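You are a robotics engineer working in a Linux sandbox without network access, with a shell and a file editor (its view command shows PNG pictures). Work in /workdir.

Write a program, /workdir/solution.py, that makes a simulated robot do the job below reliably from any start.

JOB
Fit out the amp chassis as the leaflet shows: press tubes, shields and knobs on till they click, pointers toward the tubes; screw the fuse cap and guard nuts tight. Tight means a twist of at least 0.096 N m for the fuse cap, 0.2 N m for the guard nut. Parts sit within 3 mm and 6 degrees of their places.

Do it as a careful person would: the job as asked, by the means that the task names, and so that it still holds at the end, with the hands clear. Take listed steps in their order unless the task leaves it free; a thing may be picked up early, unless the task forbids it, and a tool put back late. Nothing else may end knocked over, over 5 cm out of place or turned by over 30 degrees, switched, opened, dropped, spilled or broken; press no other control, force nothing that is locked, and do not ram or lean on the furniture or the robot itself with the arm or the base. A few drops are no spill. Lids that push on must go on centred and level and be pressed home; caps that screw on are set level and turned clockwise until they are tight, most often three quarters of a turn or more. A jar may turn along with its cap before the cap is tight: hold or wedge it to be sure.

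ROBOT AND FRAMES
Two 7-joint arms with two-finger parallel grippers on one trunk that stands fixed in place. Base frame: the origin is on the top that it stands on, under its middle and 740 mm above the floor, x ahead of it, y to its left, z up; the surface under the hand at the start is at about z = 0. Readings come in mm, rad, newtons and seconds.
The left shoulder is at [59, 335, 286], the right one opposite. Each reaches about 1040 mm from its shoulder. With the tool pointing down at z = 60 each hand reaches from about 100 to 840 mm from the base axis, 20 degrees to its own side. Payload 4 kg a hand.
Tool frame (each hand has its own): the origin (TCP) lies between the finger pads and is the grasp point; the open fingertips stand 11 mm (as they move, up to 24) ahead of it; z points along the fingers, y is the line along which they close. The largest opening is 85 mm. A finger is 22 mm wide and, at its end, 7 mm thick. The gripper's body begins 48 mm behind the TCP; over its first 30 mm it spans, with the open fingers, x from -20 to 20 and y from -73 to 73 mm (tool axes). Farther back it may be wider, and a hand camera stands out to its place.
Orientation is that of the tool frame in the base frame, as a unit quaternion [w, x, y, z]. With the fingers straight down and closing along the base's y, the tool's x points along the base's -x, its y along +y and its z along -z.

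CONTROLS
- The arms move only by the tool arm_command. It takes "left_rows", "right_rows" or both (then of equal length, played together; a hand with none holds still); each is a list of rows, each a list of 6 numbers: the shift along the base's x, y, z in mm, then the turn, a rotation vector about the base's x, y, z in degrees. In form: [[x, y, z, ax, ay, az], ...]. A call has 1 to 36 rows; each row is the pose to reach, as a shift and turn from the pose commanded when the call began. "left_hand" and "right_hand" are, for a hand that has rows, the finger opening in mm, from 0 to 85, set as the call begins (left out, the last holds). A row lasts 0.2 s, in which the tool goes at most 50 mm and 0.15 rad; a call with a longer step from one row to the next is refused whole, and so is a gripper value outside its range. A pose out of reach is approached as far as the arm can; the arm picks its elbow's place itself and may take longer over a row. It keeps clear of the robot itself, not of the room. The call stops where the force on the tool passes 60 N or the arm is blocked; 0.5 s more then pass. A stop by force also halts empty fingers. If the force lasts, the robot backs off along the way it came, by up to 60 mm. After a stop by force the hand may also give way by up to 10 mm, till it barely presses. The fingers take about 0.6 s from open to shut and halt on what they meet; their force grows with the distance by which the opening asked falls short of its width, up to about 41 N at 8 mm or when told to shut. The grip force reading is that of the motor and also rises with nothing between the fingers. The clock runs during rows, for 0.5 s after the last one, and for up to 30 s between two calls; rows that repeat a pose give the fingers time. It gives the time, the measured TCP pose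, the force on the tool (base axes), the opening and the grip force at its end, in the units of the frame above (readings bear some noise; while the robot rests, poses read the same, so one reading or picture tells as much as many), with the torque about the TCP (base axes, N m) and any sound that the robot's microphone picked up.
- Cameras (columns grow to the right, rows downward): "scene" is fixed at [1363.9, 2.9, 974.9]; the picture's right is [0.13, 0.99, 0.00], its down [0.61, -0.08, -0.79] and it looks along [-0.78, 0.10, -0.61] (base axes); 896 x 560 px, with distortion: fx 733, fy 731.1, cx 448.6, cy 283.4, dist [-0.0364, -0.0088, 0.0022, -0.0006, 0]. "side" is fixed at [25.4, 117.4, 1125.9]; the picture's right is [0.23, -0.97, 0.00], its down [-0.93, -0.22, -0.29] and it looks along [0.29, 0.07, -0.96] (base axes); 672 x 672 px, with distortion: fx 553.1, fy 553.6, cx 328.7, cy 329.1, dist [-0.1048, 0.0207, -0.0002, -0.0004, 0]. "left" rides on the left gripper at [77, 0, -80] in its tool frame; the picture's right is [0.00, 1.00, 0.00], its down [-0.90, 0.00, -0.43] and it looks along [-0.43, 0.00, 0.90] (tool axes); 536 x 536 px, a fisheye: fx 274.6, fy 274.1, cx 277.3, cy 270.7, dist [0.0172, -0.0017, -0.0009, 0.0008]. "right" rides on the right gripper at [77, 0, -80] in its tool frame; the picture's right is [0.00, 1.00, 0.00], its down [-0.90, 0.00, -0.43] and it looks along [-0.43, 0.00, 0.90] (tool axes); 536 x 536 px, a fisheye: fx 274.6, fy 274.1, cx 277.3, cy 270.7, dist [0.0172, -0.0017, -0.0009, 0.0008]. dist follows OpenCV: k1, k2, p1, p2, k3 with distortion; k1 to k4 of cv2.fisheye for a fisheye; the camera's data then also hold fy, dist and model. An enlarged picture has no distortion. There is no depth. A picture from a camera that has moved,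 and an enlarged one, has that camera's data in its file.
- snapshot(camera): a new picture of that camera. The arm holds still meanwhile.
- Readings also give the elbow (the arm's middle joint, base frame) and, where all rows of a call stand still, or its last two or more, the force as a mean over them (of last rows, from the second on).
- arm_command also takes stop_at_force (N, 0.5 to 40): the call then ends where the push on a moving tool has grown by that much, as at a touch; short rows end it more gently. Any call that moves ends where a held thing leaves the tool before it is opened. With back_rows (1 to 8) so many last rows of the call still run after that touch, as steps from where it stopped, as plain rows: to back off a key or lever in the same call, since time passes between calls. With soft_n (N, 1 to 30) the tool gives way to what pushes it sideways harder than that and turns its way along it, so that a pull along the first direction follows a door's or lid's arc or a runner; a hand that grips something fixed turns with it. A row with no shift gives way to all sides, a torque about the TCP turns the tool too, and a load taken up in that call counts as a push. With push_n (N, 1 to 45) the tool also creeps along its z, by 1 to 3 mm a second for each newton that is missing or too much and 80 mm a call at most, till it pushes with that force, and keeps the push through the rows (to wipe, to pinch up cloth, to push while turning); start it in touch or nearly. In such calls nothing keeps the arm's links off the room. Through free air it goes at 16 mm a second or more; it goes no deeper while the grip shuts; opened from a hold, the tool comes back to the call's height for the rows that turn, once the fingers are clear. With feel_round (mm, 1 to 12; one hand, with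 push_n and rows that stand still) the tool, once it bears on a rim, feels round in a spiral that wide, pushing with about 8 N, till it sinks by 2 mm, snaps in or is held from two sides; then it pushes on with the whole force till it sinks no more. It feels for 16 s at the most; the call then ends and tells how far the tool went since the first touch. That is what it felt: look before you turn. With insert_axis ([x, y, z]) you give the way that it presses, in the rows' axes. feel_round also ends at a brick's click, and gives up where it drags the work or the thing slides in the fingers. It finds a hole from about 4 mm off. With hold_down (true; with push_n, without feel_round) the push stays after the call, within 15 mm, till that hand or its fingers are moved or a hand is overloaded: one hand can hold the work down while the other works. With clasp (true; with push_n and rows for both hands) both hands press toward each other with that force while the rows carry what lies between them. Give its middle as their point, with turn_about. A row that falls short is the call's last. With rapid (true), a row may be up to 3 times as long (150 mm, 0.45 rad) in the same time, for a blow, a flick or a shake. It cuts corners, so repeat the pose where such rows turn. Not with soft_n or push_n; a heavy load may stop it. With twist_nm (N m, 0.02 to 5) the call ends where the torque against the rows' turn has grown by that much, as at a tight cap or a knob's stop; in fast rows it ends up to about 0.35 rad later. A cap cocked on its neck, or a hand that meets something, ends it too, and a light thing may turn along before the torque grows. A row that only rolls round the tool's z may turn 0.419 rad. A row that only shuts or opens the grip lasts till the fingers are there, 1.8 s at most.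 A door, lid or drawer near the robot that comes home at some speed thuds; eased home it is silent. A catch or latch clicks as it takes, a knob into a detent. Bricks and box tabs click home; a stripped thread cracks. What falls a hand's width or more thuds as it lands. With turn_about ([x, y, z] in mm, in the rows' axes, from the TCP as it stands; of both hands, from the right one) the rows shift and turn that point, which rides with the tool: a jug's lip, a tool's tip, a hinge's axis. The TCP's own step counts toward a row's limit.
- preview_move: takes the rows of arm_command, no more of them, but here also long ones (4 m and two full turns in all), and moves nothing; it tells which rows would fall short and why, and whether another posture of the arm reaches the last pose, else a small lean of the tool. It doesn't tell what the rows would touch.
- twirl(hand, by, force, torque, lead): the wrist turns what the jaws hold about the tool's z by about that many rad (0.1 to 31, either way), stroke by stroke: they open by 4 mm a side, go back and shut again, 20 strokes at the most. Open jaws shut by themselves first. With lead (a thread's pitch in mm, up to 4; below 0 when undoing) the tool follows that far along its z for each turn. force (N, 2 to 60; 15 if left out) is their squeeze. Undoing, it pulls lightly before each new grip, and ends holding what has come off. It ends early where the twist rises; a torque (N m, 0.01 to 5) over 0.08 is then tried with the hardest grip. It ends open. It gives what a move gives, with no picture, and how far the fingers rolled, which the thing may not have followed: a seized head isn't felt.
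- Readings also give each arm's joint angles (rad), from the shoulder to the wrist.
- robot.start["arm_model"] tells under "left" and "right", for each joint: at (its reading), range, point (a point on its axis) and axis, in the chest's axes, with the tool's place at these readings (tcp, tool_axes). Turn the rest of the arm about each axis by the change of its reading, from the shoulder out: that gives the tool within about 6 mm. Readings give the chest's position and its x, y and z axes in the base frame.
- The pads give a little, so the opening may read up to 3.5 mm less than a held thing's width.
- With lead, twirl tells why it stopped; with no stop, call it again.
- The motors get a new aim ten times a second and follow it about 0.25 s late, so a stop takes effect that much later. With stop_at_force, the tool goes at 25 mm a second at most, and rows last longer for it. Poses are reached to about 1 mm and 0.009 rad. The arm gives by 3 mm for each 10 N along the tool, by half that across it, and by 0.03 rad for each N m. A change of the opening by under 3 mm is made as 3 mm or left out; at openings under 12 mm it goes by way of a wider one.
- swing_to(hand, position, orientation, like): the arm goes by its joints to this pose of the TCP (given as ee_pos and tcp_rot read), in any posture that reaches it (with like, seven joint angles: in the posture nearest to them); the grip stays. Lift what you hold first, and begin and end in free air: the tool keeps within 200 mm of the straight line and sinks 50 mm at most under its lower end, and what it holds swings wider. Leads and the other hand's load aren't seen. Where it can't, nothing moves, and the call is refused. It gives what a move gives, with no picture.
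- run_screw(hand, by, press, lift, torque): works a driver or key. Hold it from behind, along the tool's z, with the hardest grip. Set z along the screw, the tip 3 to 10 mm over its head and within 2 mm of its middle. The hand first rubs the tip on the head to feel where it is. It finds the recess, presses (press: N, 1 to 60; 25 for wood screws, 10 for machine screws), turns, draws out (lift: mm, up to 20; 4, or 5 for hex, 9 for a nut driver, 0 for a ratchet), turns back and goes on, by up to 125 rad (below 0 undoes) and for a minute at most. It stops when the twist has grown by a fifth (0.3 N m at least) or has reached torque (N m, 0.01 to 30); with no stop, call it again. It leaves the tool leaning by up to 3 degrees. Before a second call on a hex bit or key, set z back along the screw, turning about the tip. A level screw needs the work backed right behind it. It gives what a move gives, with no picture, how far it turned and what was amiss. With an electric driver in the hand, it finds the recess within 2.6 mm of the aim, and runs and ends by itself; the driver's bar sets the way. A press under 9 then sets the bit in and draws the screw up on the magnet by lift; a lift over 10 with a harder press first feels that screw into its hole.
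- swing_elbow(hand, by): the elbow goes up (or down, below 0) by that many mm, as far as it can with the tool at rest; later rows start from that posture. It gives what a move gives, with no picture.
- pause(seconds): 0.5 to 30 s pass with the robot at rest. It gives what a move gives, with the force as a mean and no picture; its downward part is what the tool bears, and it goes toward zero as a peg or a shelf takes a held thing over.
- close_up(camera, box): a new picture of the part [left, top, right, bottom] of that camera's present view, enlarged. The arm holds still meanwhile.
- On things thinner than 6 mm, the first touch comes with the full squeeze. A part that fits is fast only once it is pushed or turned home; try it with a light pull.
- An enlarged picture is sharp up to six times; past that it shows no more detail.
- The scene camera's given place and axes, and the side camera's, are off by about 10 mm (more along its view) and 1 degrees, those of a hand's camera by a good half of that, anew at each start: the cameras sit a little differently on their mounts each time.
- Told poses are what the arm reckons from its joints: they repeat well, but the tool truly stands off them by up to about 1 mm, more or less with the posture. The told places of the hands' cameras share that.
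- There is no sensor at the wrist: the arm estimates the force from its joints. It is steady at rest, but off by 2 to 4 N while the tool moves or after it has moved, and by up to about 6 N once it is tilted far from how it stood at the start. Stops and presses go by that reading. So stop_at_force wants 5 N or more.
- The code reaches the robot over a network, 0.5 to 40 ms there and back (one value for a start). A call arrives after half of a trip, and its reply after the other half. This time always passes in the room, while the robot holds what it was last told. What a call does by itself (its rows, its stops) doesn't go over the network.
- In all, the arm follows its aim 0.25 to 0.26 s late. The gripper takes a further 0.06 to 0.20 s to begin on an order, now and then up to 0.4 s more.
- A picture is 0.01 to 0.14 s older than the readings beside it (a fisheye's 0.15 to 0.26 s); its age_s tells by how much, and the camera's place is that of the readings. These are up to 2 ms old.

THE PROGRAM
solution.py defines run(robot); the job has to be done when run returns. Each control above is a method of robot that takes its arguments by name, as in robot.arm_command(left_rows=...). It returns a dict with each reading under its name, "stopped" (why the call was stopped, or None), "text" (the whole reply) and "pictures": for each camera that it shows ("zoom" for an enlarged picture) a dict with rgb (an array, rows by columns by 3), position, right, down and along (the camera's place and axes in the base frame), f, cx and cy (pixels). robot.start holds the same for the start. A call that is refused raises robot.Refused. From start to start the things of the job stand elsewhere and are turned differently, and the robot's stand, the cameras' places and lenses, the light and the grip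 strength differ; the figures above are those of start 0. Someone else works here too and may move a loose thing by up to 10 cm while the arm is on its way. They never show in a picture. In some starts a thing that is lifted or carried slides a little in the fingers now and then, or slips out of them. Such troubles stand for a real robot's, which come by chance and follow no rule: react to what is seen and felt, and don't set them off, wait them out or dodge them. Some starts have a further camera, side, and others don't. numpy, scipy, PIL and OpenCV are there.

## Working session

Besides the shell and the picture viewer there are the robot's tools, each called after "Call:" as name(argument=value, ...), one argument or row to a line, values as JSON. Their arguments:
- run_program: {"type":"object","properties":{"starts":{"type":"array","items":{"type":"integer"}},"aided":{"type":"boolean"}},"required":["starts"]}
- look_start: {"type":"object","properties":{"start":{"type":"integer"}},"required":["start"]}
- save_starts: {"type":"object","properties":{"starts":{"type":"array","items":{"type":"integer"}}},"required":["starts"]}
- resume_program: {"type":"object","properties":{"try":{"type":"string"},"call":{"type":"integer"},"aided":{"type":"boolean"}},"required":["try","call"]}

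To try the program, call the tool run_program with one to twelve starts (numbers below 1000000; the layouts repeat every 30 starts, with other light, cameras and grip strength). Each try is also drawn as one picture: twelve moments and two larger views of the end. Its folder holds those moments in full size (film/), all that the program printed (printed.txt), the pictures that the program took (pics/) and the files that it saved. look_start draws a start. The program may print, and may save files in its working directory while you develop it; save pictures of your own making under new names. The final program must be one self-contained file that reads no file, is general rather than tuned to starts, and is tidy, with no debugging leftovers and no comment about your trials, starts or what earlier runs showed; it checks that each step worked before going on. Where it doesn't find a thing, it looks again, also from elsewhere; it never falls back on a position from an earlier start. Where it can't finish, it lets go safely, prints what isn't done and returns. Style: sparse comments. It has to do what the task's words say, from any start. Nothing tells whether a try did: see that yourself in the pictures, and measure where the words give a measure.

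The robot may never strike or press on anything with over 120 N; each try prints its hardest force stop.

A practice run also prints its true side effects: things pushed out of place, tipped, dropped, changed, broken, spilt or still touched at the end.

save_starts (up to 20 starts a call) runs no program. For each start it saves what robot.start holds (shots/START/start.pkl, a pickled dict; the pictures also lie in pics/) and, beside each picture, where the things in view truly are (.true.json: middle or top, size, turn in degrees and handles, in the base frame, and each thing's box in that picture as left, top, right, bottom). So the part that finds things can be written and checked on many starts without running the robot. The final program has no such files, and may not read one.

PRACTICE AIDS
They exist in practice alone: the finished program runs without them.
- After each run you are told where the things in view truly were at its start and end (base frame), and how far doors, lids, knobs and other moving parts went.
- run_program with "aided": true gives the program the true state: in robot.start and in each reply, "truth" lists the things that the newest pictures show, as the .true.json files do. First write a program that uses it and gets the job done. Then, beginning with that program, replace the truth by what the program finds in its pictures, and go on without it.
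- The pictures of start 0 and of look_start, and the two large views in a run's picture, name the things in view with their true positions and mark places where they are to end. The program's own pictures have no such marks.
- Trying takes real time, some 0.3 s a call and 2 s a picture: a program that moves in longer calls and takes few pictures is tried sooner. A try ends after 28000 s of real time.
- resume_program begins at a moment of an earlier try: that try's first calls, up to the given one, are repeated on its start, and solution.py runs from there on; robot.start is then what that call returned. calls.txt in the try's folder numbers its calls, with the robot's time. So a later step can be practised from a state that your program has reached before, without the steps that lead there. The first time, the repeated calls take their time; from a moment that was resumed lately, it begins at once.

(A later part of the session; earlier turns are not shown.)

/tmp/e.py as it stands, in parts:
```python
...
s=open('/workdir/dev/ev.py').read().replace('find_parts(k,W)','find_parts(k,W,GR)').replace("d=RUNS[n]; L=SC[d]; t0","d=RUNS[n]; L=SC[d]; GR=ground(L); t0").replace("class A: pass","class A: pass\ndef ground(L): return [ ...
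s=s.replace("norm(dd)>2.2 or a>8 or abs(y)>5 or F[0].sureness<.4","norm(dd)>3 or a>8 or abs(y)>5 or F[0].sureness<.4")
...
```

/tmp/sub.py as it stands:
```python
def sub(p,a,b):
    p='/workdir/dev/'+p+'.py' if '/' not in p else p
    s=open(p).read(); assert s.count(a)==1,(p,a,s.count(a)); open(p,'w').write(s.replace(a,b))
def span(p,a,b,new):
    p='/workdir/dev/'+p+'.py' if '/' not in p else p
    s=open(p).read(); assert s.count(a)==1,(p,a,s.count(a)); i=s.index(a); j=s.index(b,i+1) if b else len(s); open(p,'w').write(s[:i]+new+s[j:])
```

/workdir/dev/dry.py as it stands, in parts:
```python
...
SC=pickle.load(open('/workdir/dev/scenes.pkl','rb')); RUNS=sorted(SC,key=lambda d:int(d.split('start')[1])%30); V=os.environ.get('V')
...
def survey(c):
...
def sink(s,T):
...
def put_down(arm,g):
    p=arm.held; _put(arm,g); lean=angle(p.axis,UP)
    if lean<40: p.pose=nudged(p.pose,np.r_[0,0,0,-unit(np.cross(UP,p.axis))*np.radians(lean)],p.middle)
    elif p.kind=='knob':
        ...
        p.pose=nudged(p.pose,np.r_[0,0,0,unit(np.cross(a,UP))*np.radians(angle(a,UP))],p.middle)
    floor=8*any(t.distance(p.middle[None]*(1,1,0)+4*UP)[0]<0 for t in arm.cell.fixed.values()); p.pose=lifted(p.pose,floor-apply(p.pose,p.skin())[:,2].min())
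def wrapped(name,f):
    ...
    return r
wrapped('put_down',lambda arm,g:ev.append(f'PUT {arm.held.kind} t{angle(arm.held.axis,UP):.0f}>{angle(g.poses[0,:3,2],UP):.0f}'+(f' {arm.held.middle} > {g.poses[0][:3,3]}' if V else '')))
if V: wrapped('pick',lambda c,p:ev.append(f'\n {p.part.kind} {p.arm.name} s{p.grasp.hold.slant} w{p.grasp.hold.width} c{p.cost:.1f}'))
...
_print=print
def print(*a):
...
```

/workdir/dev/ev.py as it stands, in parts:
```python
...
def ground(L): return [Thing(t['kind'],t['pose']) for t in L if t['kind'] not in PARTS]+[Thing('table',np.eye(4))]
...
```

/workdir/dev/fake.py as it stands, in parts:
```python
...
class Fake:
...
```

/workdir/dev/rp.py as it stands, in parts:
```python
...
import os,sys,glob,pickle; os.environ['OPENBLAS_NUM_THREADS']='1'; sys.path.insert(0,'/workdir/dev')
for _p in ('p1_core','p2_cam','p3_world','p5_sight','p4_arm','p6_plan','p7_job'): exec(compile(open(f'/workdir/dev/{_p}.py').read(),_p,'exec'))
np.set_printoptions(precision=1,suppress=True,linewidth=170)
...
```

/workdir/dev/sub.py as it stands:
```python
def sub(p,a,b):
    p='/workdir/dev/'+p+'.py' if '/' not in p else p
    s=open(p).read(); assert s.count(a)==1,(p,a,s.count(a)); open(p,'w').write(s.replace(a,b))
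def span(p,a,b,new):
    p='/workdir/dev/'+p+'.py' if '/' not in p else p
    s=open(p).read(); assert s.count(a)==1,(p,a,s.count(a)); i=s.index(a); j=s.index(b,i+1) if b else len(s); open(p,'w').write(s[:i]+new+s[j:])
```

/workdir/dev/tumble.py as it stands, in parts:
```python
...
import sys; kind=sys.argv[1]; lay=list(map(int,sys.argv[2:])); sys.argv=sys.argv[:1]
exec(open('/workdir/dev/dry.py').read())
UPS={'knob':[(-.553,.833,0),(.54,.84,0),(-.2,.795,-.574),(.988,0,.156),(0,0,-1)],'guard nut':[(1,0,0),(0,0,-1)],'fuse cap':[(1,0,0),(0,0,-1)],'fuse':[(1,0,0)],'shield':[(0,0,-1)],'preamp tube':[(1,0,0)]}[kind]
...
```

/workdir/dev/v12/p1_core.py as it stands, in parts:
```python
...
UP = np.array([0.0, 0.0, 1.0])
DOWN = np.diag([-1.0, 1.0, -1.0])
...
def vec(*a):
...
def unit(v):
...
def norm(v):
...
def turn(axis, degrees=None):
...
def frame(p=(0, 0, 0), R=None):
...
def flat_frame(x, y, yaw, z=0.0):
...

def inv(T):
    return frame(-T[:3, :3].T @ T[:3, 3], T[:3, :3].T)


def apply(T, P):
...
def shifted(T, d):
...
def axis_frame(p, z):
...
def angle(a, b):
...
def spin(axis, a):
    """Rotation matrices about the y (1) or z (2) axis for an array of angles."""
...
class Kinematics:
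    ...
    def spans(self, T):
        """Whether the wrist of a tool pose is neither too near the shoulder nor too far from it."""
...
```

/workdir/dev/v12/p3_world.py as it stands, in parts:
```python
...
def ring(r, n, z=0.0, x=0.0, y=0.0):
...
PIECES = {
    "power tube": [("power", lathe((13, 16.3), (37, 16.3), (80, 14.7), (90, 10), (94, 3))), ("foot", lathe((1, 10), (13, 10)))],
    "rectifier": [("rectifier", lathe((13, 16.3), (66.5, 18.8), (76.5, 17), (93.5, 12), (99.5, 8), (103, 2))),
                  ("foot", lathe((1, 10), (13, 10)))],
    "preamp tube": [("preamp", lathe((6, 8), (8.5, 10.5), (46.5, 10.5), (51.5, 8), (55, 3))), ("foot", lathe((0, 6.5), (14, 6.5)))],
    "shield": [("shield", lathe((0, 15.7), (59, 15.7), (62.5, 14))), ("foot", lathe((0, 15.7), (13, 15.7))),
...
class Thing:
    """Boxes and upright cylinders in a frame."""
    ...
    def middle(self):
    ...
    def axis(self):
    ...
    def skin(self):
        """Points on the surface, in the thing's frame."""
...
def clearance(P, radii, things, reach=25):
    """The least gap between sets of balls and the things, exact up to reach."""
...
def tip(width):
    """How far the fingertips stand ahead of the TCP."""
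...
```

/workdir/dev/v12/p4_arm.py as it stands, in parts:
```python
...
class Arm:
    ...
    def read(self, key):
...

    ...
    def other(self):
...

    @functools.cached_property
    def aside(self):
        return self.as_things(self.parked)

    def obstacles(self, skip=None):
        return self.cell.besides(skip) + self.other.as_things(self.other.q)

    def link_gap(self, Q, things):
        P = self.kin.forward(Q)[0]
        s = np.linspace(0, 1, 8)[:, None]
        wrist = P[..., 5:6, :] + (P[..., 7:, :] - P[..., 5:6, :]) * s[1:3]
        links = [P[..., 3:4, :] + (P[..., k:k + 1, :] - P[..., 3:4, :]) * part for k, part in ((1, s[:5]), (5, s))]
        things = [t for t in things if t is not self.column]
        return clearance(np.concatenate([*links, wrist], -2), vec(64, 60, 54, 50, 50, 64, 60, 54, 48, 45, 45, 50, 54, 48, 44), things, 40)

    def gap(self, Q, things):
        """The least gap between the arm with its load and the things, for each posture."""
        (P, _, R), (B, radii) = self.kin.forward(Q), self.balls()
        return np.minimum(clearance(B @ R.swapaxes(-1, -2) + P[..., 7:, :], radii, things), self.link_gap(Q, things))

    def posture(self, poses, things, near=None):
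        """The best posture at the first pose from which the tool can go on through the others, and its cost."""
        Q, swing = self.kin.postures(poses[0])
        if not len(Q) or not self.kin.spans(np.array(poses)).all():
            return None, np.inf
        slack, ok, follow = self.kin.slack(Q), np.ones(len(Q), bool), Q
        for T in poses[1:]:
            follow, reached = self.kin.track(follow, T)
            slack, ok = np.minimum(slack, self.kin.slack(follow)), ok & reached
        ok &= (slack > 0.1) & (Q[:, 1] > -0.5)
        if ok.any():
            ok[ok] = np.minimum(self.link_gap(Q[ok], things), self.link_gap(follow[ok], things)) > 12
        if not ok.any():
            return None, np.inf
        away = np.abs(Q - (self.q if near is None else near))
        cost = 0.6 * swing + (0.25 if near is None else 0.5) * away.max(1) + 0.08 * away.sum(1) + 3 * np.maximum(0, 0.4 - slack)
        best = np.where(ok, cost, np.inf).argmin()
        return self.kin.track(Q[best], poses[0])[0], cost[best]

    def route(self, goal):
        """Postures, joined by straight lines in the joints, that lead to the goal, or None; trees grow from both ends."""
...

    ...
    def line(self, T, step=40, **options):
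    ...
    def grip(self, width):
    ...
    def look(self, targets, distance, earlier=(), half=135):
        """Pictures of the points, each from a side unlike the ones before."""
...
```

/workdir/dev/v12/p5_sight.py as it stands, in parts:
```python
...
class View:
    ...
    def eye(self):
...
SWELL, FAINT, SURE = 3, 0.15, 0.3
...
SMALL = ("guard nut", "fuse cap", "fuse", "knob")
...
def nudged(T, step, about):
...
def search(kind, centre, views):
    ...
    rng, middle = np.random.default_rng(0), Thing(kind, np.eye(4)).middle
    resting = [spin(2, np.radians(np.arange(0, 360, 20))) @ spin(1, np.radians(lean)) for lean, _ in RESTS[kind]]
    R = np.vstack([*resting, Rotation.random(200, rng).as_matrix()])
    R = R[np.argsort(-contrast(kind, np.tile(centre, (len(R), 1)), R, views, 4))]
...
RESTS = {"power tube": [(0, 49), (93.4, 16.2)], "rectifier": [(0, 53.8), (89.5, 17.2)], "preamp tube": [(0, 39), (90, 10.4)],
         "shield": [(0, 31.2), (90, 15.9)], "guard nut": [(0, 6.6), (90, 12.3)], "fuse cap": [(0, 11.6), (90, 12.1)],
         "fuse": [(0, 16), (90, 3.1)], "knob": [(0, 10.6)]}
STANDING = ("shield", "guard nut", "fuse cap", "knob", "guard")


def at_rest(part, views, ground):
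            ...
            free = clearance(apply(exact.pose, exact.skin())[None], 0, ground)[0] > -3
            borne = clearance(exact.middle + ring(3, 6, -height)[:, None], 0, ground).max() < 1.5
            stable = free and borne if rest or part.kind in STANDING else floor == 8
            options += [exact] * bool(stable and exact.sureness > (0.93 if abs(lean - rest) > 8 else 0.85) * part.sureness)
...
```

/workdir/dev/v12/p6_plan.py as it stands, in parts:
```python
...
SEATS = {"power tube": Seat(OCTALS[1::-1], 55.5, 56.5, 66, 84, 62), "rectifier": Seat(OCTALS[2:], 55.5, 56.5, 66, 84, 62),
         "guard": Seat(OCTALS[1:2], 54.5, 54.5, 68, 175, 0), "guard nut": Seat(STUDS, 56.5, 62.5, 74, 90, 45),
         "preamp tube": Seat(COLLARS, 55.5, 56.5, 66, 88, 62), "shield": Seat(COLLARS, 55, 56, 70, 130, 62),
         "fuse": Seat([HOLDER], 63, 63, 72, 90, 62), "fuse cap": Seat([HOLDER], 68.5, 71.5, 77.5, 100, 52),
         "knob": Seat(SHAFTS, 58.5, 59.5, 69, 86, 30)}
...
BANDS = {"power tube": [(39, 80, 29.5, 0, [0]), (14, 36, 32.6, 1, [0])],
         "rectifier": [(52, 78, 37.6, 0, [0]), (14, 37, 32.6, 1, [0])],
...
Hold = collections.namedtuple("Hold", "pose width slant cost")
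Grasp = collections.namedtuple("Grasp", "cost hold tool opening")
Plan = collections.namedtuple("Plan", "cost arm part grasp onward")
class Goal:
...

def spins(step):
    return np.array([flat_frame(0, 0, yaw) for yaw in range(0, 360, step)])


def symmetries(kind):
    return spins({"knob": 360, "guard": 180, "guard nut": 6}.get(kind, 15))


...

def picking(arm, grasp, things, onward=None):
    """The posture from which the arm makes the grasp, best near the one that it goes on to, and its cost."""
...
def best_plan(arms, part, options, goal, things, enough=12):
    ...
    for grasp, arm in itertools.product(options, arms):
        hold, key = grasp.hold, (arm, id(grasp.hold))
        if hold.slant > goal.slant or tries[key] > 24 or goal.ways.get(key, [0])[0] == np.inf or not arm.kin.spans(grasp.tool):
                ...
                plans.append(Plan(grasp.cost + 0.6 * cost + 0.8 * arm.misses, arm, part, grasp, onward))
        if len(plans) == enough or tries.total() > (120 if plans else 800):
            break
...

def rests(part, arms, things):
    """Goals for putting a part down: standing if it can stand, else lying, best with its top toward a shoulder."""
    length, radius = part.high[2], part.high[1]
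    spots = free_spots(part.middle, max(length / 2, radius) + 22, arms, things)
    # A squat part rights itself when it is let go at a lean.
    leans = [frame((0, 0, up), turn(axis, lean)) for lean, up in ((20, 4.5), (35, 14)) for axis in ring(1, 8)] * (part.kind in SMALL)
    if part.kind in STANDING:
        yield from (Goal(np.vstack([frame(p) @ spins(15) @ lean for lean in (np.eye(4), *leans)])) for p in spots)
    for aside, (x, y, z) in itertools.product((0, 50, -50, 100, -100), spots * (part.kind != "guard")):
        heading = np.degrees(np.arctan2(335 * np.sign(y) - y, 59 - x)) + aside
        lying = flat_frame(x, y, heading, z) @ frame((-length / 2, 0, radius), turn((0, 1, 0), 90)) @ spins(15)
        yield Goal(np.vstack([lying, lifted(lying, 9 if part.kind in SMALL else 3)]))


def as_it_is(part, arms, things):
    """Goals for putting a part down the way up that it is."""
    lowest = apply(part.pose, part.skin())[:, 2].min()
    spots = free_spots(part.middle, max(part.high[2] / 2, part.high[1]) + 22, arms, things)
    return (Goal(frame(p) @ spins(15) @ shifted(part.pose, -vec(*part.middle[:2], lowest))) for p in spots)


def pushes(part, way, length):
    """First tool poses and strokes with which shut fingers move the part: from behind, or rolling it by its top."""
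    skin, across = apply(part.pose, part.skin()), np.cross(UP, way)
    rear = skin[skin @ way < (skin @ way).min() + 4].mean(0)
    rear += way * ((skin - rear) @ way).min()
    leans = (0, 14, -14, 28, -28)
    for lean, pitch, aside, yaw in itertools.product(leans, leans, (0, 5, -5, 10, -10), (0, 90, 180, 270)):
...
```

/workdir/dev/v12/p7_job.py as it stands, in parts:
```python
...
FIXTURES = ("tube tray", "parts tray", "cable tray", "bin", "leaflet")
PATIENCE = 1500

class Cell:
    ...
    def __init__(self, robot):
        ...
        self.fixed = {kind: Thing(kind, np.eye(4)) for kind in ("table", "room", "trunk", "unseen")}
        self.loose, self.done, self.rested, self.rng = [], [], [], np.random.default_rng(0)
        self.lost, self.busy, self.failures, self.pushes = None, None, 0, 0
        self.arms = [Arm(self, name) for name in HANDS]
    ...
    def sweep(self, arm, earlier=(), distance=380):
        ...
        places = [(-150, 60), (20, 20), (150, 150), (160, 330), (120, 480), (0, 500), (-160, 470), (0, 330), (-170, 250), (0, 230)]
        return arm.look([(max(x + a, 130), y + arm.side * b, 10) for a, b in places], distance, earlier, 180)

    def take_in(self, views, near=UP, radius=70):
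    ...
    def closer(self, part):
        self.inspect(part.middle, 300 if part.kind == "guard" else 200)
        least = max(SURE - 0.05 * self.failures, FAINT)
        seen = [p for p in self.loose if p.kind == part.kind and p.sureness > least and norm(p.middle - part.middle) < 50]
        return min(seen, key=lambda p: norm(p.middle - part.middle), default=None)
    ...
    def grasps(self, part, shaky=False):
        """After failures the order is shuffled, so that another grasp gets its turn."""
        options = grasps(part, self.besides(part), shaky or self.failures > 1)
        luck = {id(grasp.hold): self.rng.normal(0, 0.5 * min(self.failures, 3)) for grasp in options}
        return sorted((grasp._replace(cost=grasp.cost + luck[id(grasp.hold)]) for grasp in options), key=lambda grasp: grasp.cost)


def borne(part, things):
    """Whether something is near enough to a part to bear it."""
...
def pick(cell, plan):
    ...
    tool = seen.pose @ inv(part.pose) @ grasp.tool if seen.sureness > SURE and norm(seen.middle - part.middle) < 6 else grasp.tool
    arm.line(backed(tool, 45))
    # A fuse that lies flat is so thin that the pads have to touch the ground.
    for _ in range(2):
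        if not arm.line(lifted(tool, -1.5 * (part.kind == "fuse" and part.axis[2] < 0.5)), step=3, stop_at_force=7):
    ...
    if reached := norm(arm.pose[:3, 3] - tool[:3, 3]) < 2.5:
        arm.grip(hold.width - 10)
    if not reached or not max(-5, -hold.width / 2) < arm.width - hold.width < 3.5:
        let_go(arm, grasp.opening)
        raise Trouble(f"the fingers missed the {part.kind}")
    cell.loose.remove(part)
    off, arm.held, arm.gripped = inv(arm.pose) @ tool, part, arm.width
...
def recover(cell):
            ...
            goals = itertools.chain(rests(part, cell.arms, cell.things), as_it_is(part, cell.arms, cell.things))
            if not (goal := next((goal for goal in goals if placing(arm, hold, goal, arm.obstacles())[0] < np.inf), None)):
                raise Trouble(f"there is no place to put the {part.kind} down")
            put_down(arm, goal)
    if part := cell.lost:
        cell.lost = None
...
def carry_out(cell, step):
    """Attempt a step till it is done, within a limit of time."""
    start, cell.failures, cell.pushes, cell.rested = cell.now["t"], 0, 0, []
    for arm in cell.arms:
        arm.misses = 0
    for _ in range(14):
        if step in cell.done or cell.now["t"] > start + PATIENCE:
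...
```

```bash
cd /workdir; python3 - <<'E'
exec(open('/workdir/dev/sub.py').read())
sub('p5_sight','''    resting = [spin(2, np.radians(np.arange(0, 360, 20))) @ spin(1, np.radians(lean)) for lean, _ in RESTS[kind]]
''','''    resting = [spins(20)[:, :3, :3] @ turn((0, 1, 0), lean) @ turn(UP, roll) for lean, _ in RESTS[kind] for roll in rolls(kind)[:2]]
''')
sub('p5_sight','''"fuse": [(0, 16), (90, 3.1)], "knob": [(0, 10.6)]}
STANDING = ("shield", "guard nut", "fuse cap", "knob", "guard")
''','''"fuse": [(0, 16), (90, 3.1)], "knob": [(0, 10.6), (125, 10.2), (90, 11.6), (179.9, 10.5)]}
STANDING = ("shield", "guard nut", "fuse cap", "knob", "guard")


def rolls(kind):
    """The turns about its own axis with which a part may lie."""
    return (76, -76, 90, -90) if kind == "knob" else range(0, 360, 15)
''')
sub('p5_sight','''            borne = clearance(exact.middle + ring(3, 6, -height)[:, None], 0, ground).max() < 1.5
''','''            borne = clearance(exact.middle + ring(3, 6, -height)[:, None], 0, ground).max() < 1.5
''')
sub('p6_plan','''def spins(step):
    return np.array([flat_frame(0, 0, yaw) for yaw in range(0, 360, step)])


''','')
sub('p1_core','''def inv(T):''','''def spins(step):
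    return np.array([flat_frame(0, 0, yaw) for yaw in range(0, 360, step)])


def inv(T):''')
sub('p6_plan','''    return spins({"knob": 360, "guard": 180, "guard nut": 6}.get(kind, 15))
''','''    turns = spins({"knob": 360, "guard": 180, "guard nut": 6}.get(kind, 15))
    return np.vstack([turns, turns @ frame((0, 0, 32), DOWN)]) if kind == "fuse" else turns
''')
sub('p6_plan','''Grasp = collections.namedtuple("Grasp", "cost hold tool opening")''','''Grasp = collections.namedtuple("Grasp", "cost hold tool opening reached")''')
span('p6_plan','''@functools.cache
def holds(kind):''','''def picking(''','''@functools.cache
def holds(kind):
    """Ways to hold a part: by its sides, with the tool at a slant to its axis, or by its ends."""
    out, part = [], Thing(kind, np.eye(4))
    slants = (15, 30, 38, 45, 52, 60, 75, 90, 110, 135, 150, 165)[:0 if kind == "guard" else 8 if kind in SMALL else None]
    for low, high, width, extra, turns in BANDS[kind]:
        heights, end = np.linspace(low, high, 30), tip(width)
        levels = np.linspace(low + 4, high - 4, int((high - low) / 14) + 2 - (high - low < 11))
        for slant, depth, level, yaw in itertools.product((0, *slants, *-vec(*slants)), (3.5, 7, 13), levels, turns):
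            R = turn((0, 1, 0), slant) @ DOWN @ turn(UP, yaw)
            T = frame(vec(0, 0, end - depth) - R @ (3 * (kind == "knob" and yaw % 180 == 90), 0, level), R)
            x, _, z = apply(T, heights[:, None] * UP).T
            touch = heights[(np.abs(x) < 10) & (z < end - 1.5) & (z > end - 36)]
            if len(touch) and np.ptp(touch) > min(11, 0.55 * (high - low)):
                short = 1 - min(1, np.ptp(touch) / min(24, high - low))
                uneven = abs(touch.mean() - part.high[2] * 0.6) / 40 + min(abs(slant), 30) / (15 if kind in SMALL else 60)
                out.append(Hold(T, width, abs(slant), extra + 2 * short + uneven))
    for side, level in itertools.product((-1, 1), (29, 26, 22)) if kind == "fuse" else ():
        R = turn((0, 1, 0), 60 * side) @ DOWN
        out.append(Hold(frame(vec(-11 * side, 0, tip(6)) - R @ (1.9 * side, 0, level), R), 6, 60, 9 - level / 8))
    if part.high[2] < 70:
        for depth, aside, yaw in itertools.product((4, 8, 14), (0, -4, 4, -8, 8), range(0, 360, 45) if kind == "knob" else (0, 7.5)):
            R = turn((1, 0, 0), 90) @ turn(UP, yaw)
            T = frame(vec(aside, 0, tip(part.high[2]) - depth) - R @ part.middle, R)
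            out.append(Hold(T, part.high[2], 180, 2.5 + abs(aside) / 6 + 3 / depth + SHAKY * (kind == "preamp tube")))
    return [hold for hold in out if hand_gap(inv(hold.pose)[None], hold.width + 1, [part])[0] > -1.2]


def low_holds(part):
    """Ways to hold a small part that has tumbled: the pads close level and reach down to the ground."""
    P, out = apply(part.pose, np.vstack([points for _, points in PIECES[part.kind]])), []
    along = np.degrees(np.arctan2(part.axis[1], part.axis[0]))
    for yaw in range(0, 360, 15 if part.axis[2] < -0.95 else 90 if abs(part.axis[2]) < 0.2 else 180):
        level = flat_frame(*part.middle[:2], along + yaw, P[:, 2].min())
        L = apply(inv(level), P)
        low, high = L[:, 1].min(), L[:, 1].max()
        touches = [np.linspace(side, side[::-1], 9).reshape(-1, 3) for side in (L[L[:, 1] < low + 0.7], L[L[:, 1] > high - 0.7])]
        for lean, aside, up in itertools.product(range(-56, 57, 8), range(-12, 13, 3), (1.3, 3.5)):
            tips = frame((aside, (low + high) / 2, up + 11 * abs(np.sin(np.radians(lean)))), turn((0, 1, 0), lean) @ DOWN)
            inside = [apply(inv(tips), touch) for touch in touches]
            cover = min(np.clip(np.minimum(11 - np.abs(x), -z) / min(4, part.high[1]), 0, 1).mean() for x, _, z in map(np.transpose, inside))
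            if cover > 0.2:
                T = inv(level @ backed(tips, tip(high - low))) @ part.pose
                out.append(Hold(T, high - low, 180 if abs(T[1, 2]) > 0.7 else angle(T[:3, 2], -UP), 8 - 7 * cover))
    return out


def grasps(part, things, shaky=False):
    """Tool poses that hold the part and keep clear of the things, the best first."""
    pose = part.pose if part.kind in ("knob", "guard") else axis_frame(part.pose[:3, 3], part.axis)
    tumbled = part.kind in SMALL and part.axis[2] < 0.5
    usual = [h for h in holds(part.kind) if (shaky or h.cost < SHAKY) and not (tumbled and part.kind == "knob" and h.width == 32)]
    options = clear_grasps(pose @ symmetries(part.kind), usual, things)
    if tumbled:
        options += clear_grasps(part.pose[None], low_holds(part), things)
    return sorted(options, key=lambda grasp: grasp.cost)


def clear_grasps(poses, ways, things):
    out = []
    for width, group in itertools.groupby(ways, lambda hold: hold.width):
        group = list(group)
        T = poses @ np.array([inv(hold.pose) for hold in group])[:, None]
        which, _ = keep = np.nonzero((tilt(T) < 57) & (np.abs(T[..., 2, 1]) < 0.55) & (backed(T, -tip(width))[..., 2, 3] > 1))
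        T = T[keep]
        shut = hand_gap(T, width, things)
        which, T, shut = which[shut > 1], T[shut > 1], shut[shut > 1]
        for margin, extra in ((14, 0), (6, 0.8)):
            gap = np.minimum(shut, hand_gap(T, width + margin, things))
            cost = extra + 0.5 * np.maximum(0, 4 - gap) + 2 * np.abs(T[:, 2, 1]) + tilt(T) / 80
            out += [Grasp(c + group[k].cost, group[k], t, width + margin, {}) for c, k, t, g in zip(cost, which, T, gap) if g > 1]
            which, T, shut = which[gap < 3], T[gap < 3], shut[gap < 3]
    return out


''')
span('p6_plan','''        hold, key = grasp.hold, (arm, id(grasp.hold))''','''        if len(plans) == enough''','''        hold, key = grasp.hold, (arm, grasp.hold.pose.tobytes())
        if hold.slant > goal.slant or tries[key] > 24 or goal.ways.get(key, [0])[0] == np.inf or not arm.kin.spans(grasp.tool):
            continue
        if grasp.reached.get(arm) is False or tilt(goal.poses @ inv(hold.pose)).min() > 68:
            continue
        tries[key] += 1
        around = things + arm.other.aside
        grasp.reached[arm] = grasp.reached.get(arm) or picking(arm, grasp, around)[0] is not None
        if grasp.reached[arm]:
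            cost, _, onward = goal.ways[key] = goal.ways.get(key) or placing(arm, hold, goal, around)
            if cost < np.inf:
                cost += picking(arm, grasp, around, onward)[1]
                plans.append(Plan(grasp.cost + 0.6 * cost + 0.8 * arm.misses, arm, part, grasp, onward))
''')
span('p6_plan','''def rests(part, arms, things):''','''def pushes(''','''def rests(part, arms, things):
    """Goals for putting a part down: standing if it can stand, else lying, best with its top toward a shoulder."""
    length, radius = part.high[2], part.high[1]
    spots = free_spots(part.middle, max(length / 2, radius) + 22, arms, things)
    # A squat part rights itself when it is let go at a lean.
    leans = [frame((0, 0, up), turn(axis, lean)) for lean, up in ((20, 4.5), (35, 8), (35, 14), (45, 12)) for axis in ring(1, 8)]
    upright = np.vstack([spins(15) @ lean for lean in (np.eye(4), *leans * (part.kind in SMALL))])
    yield from (Goal(frame(p) @ upright, slant=110) for p in spots * (part.kind in STANDING))
    lean = {"knob": 125, "guard nut": 82}.get(part.kind, 90)
    lying = np.array([frame((0, 0, radius), turn((0, 1, 0), lean)) @ flat_frame(0, 0, roll, -length / 2) for roll in rolls(part.kind)])
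    for aside, (x, y, z) in itertools.product((0, 50, -50, 100, -100, 180), spots * (part.kind != "guard")):
        yield loosely(flat_frame(x, y, np.degrees(np.arctan2(335 * np.sign(y) - y, 59 - x)) + aside, z) @ lying, part)


def as_it_is(part, arms, things):
    """Goals for putting a part down the way up that it is."""
    lowest = apply(part.pose, part.skin())[:, 2].min()
    spots = free_spots(part.middle, max(part.high[2] / 2, part.high[1]) + 22, arms, things)
    for p, turned in itertools.product(spots, spins(60)):
        yield loosely(frame(p) @ turned @ spins(15)[[0, 1, -1]] @ shifted(part.pose, -vec(*part.middle[:2], lowest)), part)


def loosely(poses, part):
    return Goal(np.vstack([lifted(poses, by) for by in ((0, 5, 11) if part.kind in SMALL else (0, 3))]))


''')
sub('p7_job','''        luck = {id(grasp.hold): self.rng.normal(0, 0.5 * min(self.failures, 3)) for grasp in options}
        return sorted((grasp._replace(cost=grasp.cost + luck[id(grasp.hold)]) for grasp in options), key=lambda grasp: grasp.cost)
''','''        luck = {id(grasp.hold): self.rng.normal(0, 0.3 * min(self.failures, 3)) for grasp in options}
        costs = [grasp.cost + luck[id(grasp.hold)] + 4 * sum(alike(grasp.tool, T) for T in self.missed) for grasp in options]
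        return [options[k]._replace(cost=costs[k]) for k in np.argsort(costs)]
''')
sub('p7_job','''        """After failures the order is shuffled, so that another grasp gets its turn."""''','''        """After failures the order is shuffled, and grasps like those that missed come late."""''')
sub('p7_job','''def borne(part, things):''','''def alike(A, B):
    return norm(A[:3, 3] - B[:3, 3]) < 12 and A[:3, 2] @ B[:3, 2] > 0.98 and abs(A[:3, 1] @ B[:3, 1]) > 0.9


def borne(part, things):''')
sub('p7_job','''        self.loose, self.done, self.rested, self.rng = [], [], [], np.random.default_rng(0)
''','''        self.loose, self.done, self.rested, self.missed, self.rng = [], [], [], [], np.random.default_rng(0)
''')
sub('p7_job','''        least = max(SURE - 0.05 * self.failures, FAINT)
''','''        least = max(SURE - 0.05 * (self.failures + (part.kind == "knob")), FAINT)
''')
sub('p7_job','''        return arm.look([(max(x + a, 130), y + arm.side * b, 10) for a, b in places], distance, earlier, 180)
''','''        places = np.array(places) + self.rng.normal(0, 60 * bool(self.failures), (len(places), 2))
        return arm.look([(max(x + a, 130), y + arm.side * b, 10) for a, b in places], distance, earlier, 180)
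''')
sub('p7_job','''        arm.grip(hold.width - 10)
    if not reached or not max(-5, -hold.width / 2) < arm.width - hold.width < 3.5:
        let_go(arm, grasp.opening)
''','''        arm.grip(hold.width - 10)
    if not reached or not max(-5, -hold.width / 2) < arm.width - hold.width < 3.5 or norm(arm.read("force") - before) > 12:
        cell.missed.append(tool)
        let_go(arm, grasp.opening)
''')
sub('p7_job','''    arm.line(backed(tool, 45))
    # A fuse''','''    arm.line(backed(tool, 45))
    before = arm.read("force")
    # A fuse''')
E
grep -h "pick grip" runs/022*/log.txt | awk '$0!~/w(3[89]|4[0-9]|5[0-9]|6[0-9])/' | python3 -c "
import sys,re,numpy as np
F=[];D=[]
for l in sys.stdin:
    v=re.findall(r'\[([^\]]*)\]',l); f=np.array(v[2].split(),float); d=np.array(v[1].split(),float); F.append((np.linalg.norm(f),np.linalg.norm(d[:2]),d[2],l[:140].strip()))
F.sort(reverse=True); print(len(F)); [print(f[3]) for f in F[:12]]"
```

```text
358
525 1352    arm_c l pick grip [151.9 624.2  30.1] d [0.2 0.7 1.7] F [0.4 3.8 7.1] Mz-0.27 w20.7
619 1536    arm_c l pick grip [555.7 295.9  28.3] d [-0.2  0.1 -0.1] F [ 3.5  1.1 -5.2] Mz0.02 w20.3
162 336    arm_c l pick grip [488.2 371.1  28.5] d [ 0.4 -0.1 -0.2] F [ 0.4  0.1 -6.3] Mz-0.15 w36.0
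903 2227    arm_c r pick grip [ 315.2 -390.9  129.2] d [ 0.3 -0.7 -0.9] F [-1.   4.6  4. ] Mz-0.04 w25.2
863 2155    arm_c l pick grip [152.1  42.3  39.5] d [-0.3  0.4  0.4] F [1.5 1.2 5.5] Mz0.11 w12.3
352 820    arm_c r pick grip [ 333.5 -272.8   33.3] d [-1.   0.1  1.5] F [1.  2.5 4.9] Mz0.13 w24.8
101 238    arm_c l pick grip [399.7 218.4  71.1] d [ 0.2 -0.1  1.4] F [-0.2  1.4  5.1] Mz-0.11 w28.8
614 1526    arm_c l pick grip [566.9 300.4 122.5] d [-0.  -0.4  0.2] F [ 1.5  3.  -3.8] Mz0.02 w34.7
764 1861    arm_c r pick grip [ 454.5 -505.6   38.1] d [-0.5 -0.  -0.1] F [4.2 1.7 1.6] Mz-0.02 w24.1
819 1980    arm_c r pick grip [ 404.2 -354.1  135.2] d [-0.5 -0.3 -0.3] F [0.1 1.6 4.5] Mz-0.04 w20.0
849 2120    arm_c l pick grip [131.6 687.5 402.7] d [ 0.  -0.2 -0.2] F [ 1.8  3.  -3.2] Mz-0.16 w25.2
589 1482    arm_c l pick grip [493.  202.1  28.4] d [ 0.1 -0.3 -0. ] F [0.2 3.3 3.2] Mz-0.12 w20.4
```

```bash
cd /workdir; python3 - <<'E'
exec(open('/workdir/dev/sub.py').read())
span('p7_job','''            if not (goal := next((goal for goal in goals''','''    if part := cell.lost:''','''            if goal := next((goal for goal in goals if placing(arm, hold, goal, arm.obstacles())[0] < np.inf), None):
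                put_down(arm, goal)
            else:
                arm.sink(lifted(arm.aim, -part.middle[2]))
                let_go(arm)
''')
sub('p7_job','''start, cell.failures, cell.pushes, cell.rested = cell.now["t"], 0, 0, []''','''start, cell.failures, cell.pushes, cell.rested, cell.missed = cell.now["t"], 0, 0, [], []''')
sub('p7_job','for _ in range(14):','for _ in range(24):')
sub('p7_job','PATIENCE = 1500','PATIENCE = 2500')
sub('/workdir/dev/dry.py','if lean<40:','if lean<50:')
sub('/workdir/dev/dry.py',"    floor=8*any","    elif p.kind=='guard nut' and lean<110: p.pose=nudged(p.pose,np.r_[0,0,0,unit(np.cross(UP,p.axis))*np.radians(90-lean)],p.middle)\n    floor=8*any")
sub('/workdir/dev/dry.py',"t{angle(arm.held.axis,UP):.0f}>{angle(g.poses[0,:3,2],UP):.0f}'","t{angle(arm.held.axis,UP):.0f}>{angle(g.poses[0,:3,2],UP):.0f} s{angle(arm.in_hand[:3,2],-UP):.0f} w{arm.gripped:.0f}'")
E
(timeout 550 python3 dev/tumble.py knob 3 18 27 > /tmp/a.txt 2>&1 &  timeout 550 python3 dev/tumble.py "guard nut" 1 3 4 6 > /tmp/b.txt 2>&1; timeout 300 python3 dev/tumble.py fuse 0 1 2 3 4 5 6 7 18 27 >> /tmp/b.txt 2>&1; wait); cat /tmp/a.txt /tmp/b.txt
```

```text
3 (-0.553, 0.833, 0) [  23. -350.   21.] True robot 246 cpu 13 PUT knob t90>125 s90 w21; PUT knob t125>0 s101 w33
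3 (0.54, 0.84, 0) [-66. 153.  66.] True robot 187 cpu 5 PUT knob t90>125 s90 w21; PUT knob t125>0 s101 w33
3 (-0.2, 0.795, -0.574) [ -45. -115.   67.] True robot 299 cpu 13 PUSH knob 78; PUT knob t125>125 s109 w33; PUT knob t125>0 s101 w33
3 (0.988, 0, 0.156) [ -31. -378.   21.] True robot 130 cpu 2 PUT knob t81>0 s81 w23
3 (0, 0, -1) [-49.  -2.  64.] True robot 233 cpu 22 PUT knob t180>125 s148 w23; PUT knob t125>0 s101 w33
18 (-0.553, 0.833, 0) [100. 200.  67.] True robot 108 cpu 2 PUT knob t90>0 s75 w23
18 (0.54, 0.84, 0) [ 130. -211.   12.] True robot 153 cpu 2 PUT knob t90>0 s98 w30
18 (-0.2, 0.795, -0.574) [ -20. -379.   21.] True robot 286 cpu 3 PUT knob t125>125 s117 w33; PUT knob t125>0 s101 w33
18 (0.988, 0, 0.156) [-81.  90.  67.] True robot 148 cpu 3 PUT knob t81>0 s73 w23
18 (0, 0, -1) [ -27. -194.   64.] True robot 233 cpu 10 PUT knob t180>125 s172 w24; PUT knob t125>0 s101 w33
27 (-0.553, 0.833, 0) [ 124. -306.   21.] True robot 189 cpu 4 PUT knob t90>125 s90 w21; PUT knob t125>0 s101 w33
27 (0.54, 0.84, 0) [ 163. -210.   12.] True robot 159 cpu 2 PUT knob t90>0 s90 w30
27 (-0.2, 0.795, -0.574) [196. 138.  13.] True robot 196 cpu 7 PUT knob t125>125 s133 w33; PUT knob t125>0 s101 w33
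27 (0.988, 0, 0.156) [-45.  55.  67.] True robot 147 cpu 2 PUT knob t81>0 s105 w23
27 (0, 0, -1) [12. 26. 64.] False robot 36 cpu 12 !! there is no way to take the next part
1 (1, 0, 0) [-72.   4.  66.] True robot 136 cpu 3 PUT guard nut t90>0 s82 w25
1 (0, 0, -1) [-74. 194.  60.] True robot 196 cpu 58 PUT guard nut t180>82 s140 w25; PUT guard nut t90>0 s82 w25
3 (1, 0, 0) [52. 39. 66.] False robot 36 cpu 5 !! there is no way to take the next part
3 (0, 0, -1) [-49.  -2.  60.] True robot 226 cpu 40 PUT guard nut t180>82 s132 w25; PUT guard nut t90>0 s82 w25
4 (1, 0, 0) [-98.  56.  66.] True robot 144 cpu 2 PUT guard nut t90>0 s90 w25
4 (0, 0, -1) [ 135. -362.   14.] True robot 119 cpu 39 PUT guard nut t180>82 s124 w25; PUT guard nut t90>0 s82 w25
6 (1, 0, 0) [117. 202.  12.] True robot 106 cpu 3 PUT guard nut t90>0 s74 w25
6 (0, 0, -1) [ 20. -81.  60.] False robot 44 cpu 7 !! there is no way to take the next part
0 (1, 0, 0) [ 25. -16.  57.] False robot 43 cpu 7 !! there is no way to take the next part
1 (1, 0, 0) [-64.  10.  57.] True robot 77 cpu 1 
```

```bash
cd /workdir; (timeout 250 python3 -m cProfile -s cumtime dev/tumble.py "guard nut" 4 2>&1 | head -30 | cut -c1-150 > /tmp/a.txt &  timeout -s INT 200 python3 -m cProfile -s cumtime dev/tumble.py fuse 2 2>&1 | head -36 | cut -c1-150 > /tmp/b.txt; wait); cat /tmp/a.txt /tmp/b.txt
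```

```text
4 (1, 0, 0) [-98.  56.  66.] True robot 144 cpu 4 PUT guard nut t90>0 s90 w25
4 (0, 0, -1) [ 135. -362.   14.] True robot 119 cpu 65 PUT guard nut t180>82 s124 w25; PUT guard nut t90>0 s82 w25
         51335194 function calls (50792390 primitive calls) in 70.775 seconds

   Ordered by: cumulative time

   ncalls  tottime  percall  cumtime  percall filename:lineno(function)
    387/1    0.005    0.000   70.819   70.819 {built-in method builtins.exec}
        1    0.000    0.000   70.819   70.819 tumble.py:1(<module>)
        2    0.000    0.000   70.420   35.210 p7_job:435(carry_out)
        5    0.003    0.001   70.420   14.084 p7_job:405(install)
        3    0.003    0.001   64.890   21.630 p7_job:275(make_room)
        3    0.002    0.001   64.887   21.629 p7_job:257(relocate)
       58    0.013    0.000   35.216    0.607 p6_plan:113(grasps)
       50    0.033    0.001   34.647    0.693 p7_job:287(leads_on)
      135    0.539    0.004   31.016    0.230 p6_plan:168(best_plan)
    20538    3.361    0.000   27.772    0.001 p3_world:144(clearance)
    13152    0.410    0.000   23.049    0.002 p6_plan:60(hand_gap)
     5201    0.253    0.000   22.966    0.004 p6_plan:151(placing)
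       54    1.941    0.036   21.943    0.406 p6_plan:94(low_holds)
   221660    3.435    0.000   17.563    0.000 p3_world:121(distance)
     3355    0.155    0.000   17.340    0.005 p4_arm:92(posture)
   835435   13.504    0.000   13.504    0.000 p3_world:115(bound)
      112    0.265    0.002   13.143    0.117 p6_plan:124(clear_grasps)
     9784    1.102    0.000   10.524    0.001 p1_core:149(track)
828631/301591    0.302    0.000    8.549    0.000 {built-in method builtins.min}
   790560    3.083    0.000    8.323    0.000 p6_plan:106(<genexpr>)
  2960157    7.513    0.000    7.513    0.000 {method 'reduce' of 'numpy.ufunc' objects}
    46736    2.576    0.000    5.989    0.000 p1_core:135(forward)
      919    0.012    0.000    5.865    0.006 p6_plan:141(picking)
         141048879 function calls (140082566 primitive calls) in 199.918 seconds

   Ordered by: cumulative time

   ncalls  tottime  percall  cumtime  percall filename:lineno(function)
        7    0.001    0.000  383.723   54.818 p7_job:405(install)
        1    0.000    0.000  199.950  199.950 tumble.py:1(<module>)
        1    0.000    0.000  199.950  199.950 p7_job:435(carry_out)
        7    0.004    0.001  196.440   28.063 p7_job:275(make_room)
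        7    0.007    0.001  196.112   28.016 p7_job:257(relocate)
      882    0.211    0.000  132.751    0.151 p6_plan:168(best_plan)
     6758    0.516    0.000  109.250    0.016 p6_plan:151(placing)
    16567    0.747    0.000   92.575    0.006 p4_arm:92(posture)
    78053   13.414    0.000   90.260    0.001 p3_world:144(clearance)
      426    0.019    0.000   75.963    0.178 p7_job:287(leads_on)
    44078    0.973    0.000   63.241    0.001 p6_plan:60(hand_gap)
      440    0.034    0.000   62.302    0.142 p6_plan:113(grasps)
  1217073    9.947    0.000   52.391    0.000 p3_world:121(distance)
    48466    5.484    0.000   51.213    0.001 p1_core:149(track)
  3568006   44.465    0.000   44.465    0.000 p3_world:115(bound)
      440    3.026    0.007   35.126    0.080 p6_plan:94(low_holds)
    33147    0.927    0.000   33.008    0.001 p4_arm:79(link_gap)
   227940   12.330    0.000   28.400    0.000 p1_core:135(forward)
      879    0.490    0.001   26.899    0.031 p6_plan:124(clear_grasps)
     3075    0.048    0.000   23.060    0.007 p6_plan:141(picking)
  8203747   19.093    0.000   19.093    0.000 {method 'reduce' of 'numpy.ufunc' objects}
   405293    6.143    0.000   16.691    0.000 numeric.py:1556(cross)
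1488898/538668    0.524    0.000   14.627    0.000 {built-in method builtins.min}
  1425344    5.162    0.000   14.162    0.000 p6_plan:106(<genexpr>)
  1859546    8.891    0.000    9.968    0.000 p1_core:102(spin)
  1215879    2.594    0.000    9.429    0.000 numeric.py:1482(moveaxis)
    16569    2.640    0.000    7.391    0.000 p1_core:165(postures)
  1700321    0.618    0.000    6.910    0.000 {method 'min' of 'numpy.ndarray' objects}
  1028424    0.393    0.000    6.585    0.000 {method 'mean' of 'numpy.ndarray' objects}
   500082    3.020    0.000    6.428    0.000 p1_core:39(turn)
  1700321    0.346    0.000    6.292    0.000 _methods.py:45(_amin)
```

```bash
cd /workdir; cat > /tmp/f.py <<'E'
import sys; sys.argv=sys.argv[:1]
exec(open('/workdir/dev/dry.py').read())
steps=[(k,p) for k,s in SEATS.items() for p in s.places]; step=[s for s in steps if s[0]=='fuse'][0]
for n in range(30):
    L=SC[RUNS[n]]; c=Cell(Fake(n)); c.survey(); c.done=steps[:steps.index(step)]; c.loose=[p for p in c.loose if p.kind in('knob','fuse cap')]
    seat=SEATS['fuse']; home=c.seated(*step); g=Goal(home.pose@symmetries('fuse'),seat.over-seat.home,seat.slant)
    _print(n,home.middle,[[round(placing(a,h,g,c.things+a.other.aside)[0],1) for h in holds('fuse')[-6::3]] for a in c.arms])
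E
python3 /tmp/f.py | sed 's/np.float64//g'
```

```text
0 [253. -90.  79.] [[inf, inf], [inf, inf]]
1 [ 253. -240.   79.] [[inf, inf], [inf, inf]]
2 [203. -90.  79.] [[inf, inf], [inf, inf]]
3 [ 254. -198.   79.] [[inf, inf], [inf, inf]]
4 [ 253. -340.   79.] [[inf, inf], [inf, inf]]
5 [ 254. -145.   79.] [[inf, inf], [inf, inf]]
6 [ 253. -240.   79.] [[inf, inf], [inf, inf]]
7 [ 261. -134.   79.] [[inf, inf], [inf, inf]]
8 [ 253. -140.   79.] [[inf, inf], [inf, inf]]
9 [ 253. -340.   79.] [[inf, inf], [inf, inf]]
10 [ 253. -240.   79.] [[inf, inf], [inf, inf]]
11 [ 270. -249.   79.] [[inf, inf], [inf, inf]]
12 [262. -42.  79.] [[inf, inf], [inf, inf]]
13 [ 206. -191.   79.] [[inf, inf], [inf, inf]]
14 [ 271. -231.   79.] [[inf, inf], [inf, inf]]
15 [ 192. -142.   79.] [[inf, inf], [inf, inf]]
16 [253. -40.  79.] [[inf, inf], [inf, inf]]
17 [ 260. -233.   79.] [[inf, inf], [inf, inf]]
18 [203. -90.  79.] [[inf, inf], [inf, inf]]
19 [ 203. -190.   79.] [[inf, inf], [inf, inf]]
20 [ 261. -328.   79.] [[inf, inf], [inf, inf]]
21 [ 252. -190.   79.] [[inf, inf], [inf, inf]]
22 [ 262. -352.   79.] [[inf, inf], [inf, inf]]
23 [ 254. -139.   79.] [[inf, inf], [inf, inf]]
24 [182.  -6.  79.] [[inf, inf], [inf, inf]]
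25 [253. -90.  79.] [[inf, inf], [inf, inf]]
26 [ 253. -140.   79.] [[inf, inf], [inf, inf]]
27 [408.  65.  79.] [[inf, inf], [inf, inf]]
28 [ 262. -228.   79.] [[inf, inf], [inf, inf]]
29 [ 253. -240.   79.] [[inf, inf], [inf, inf]]
```

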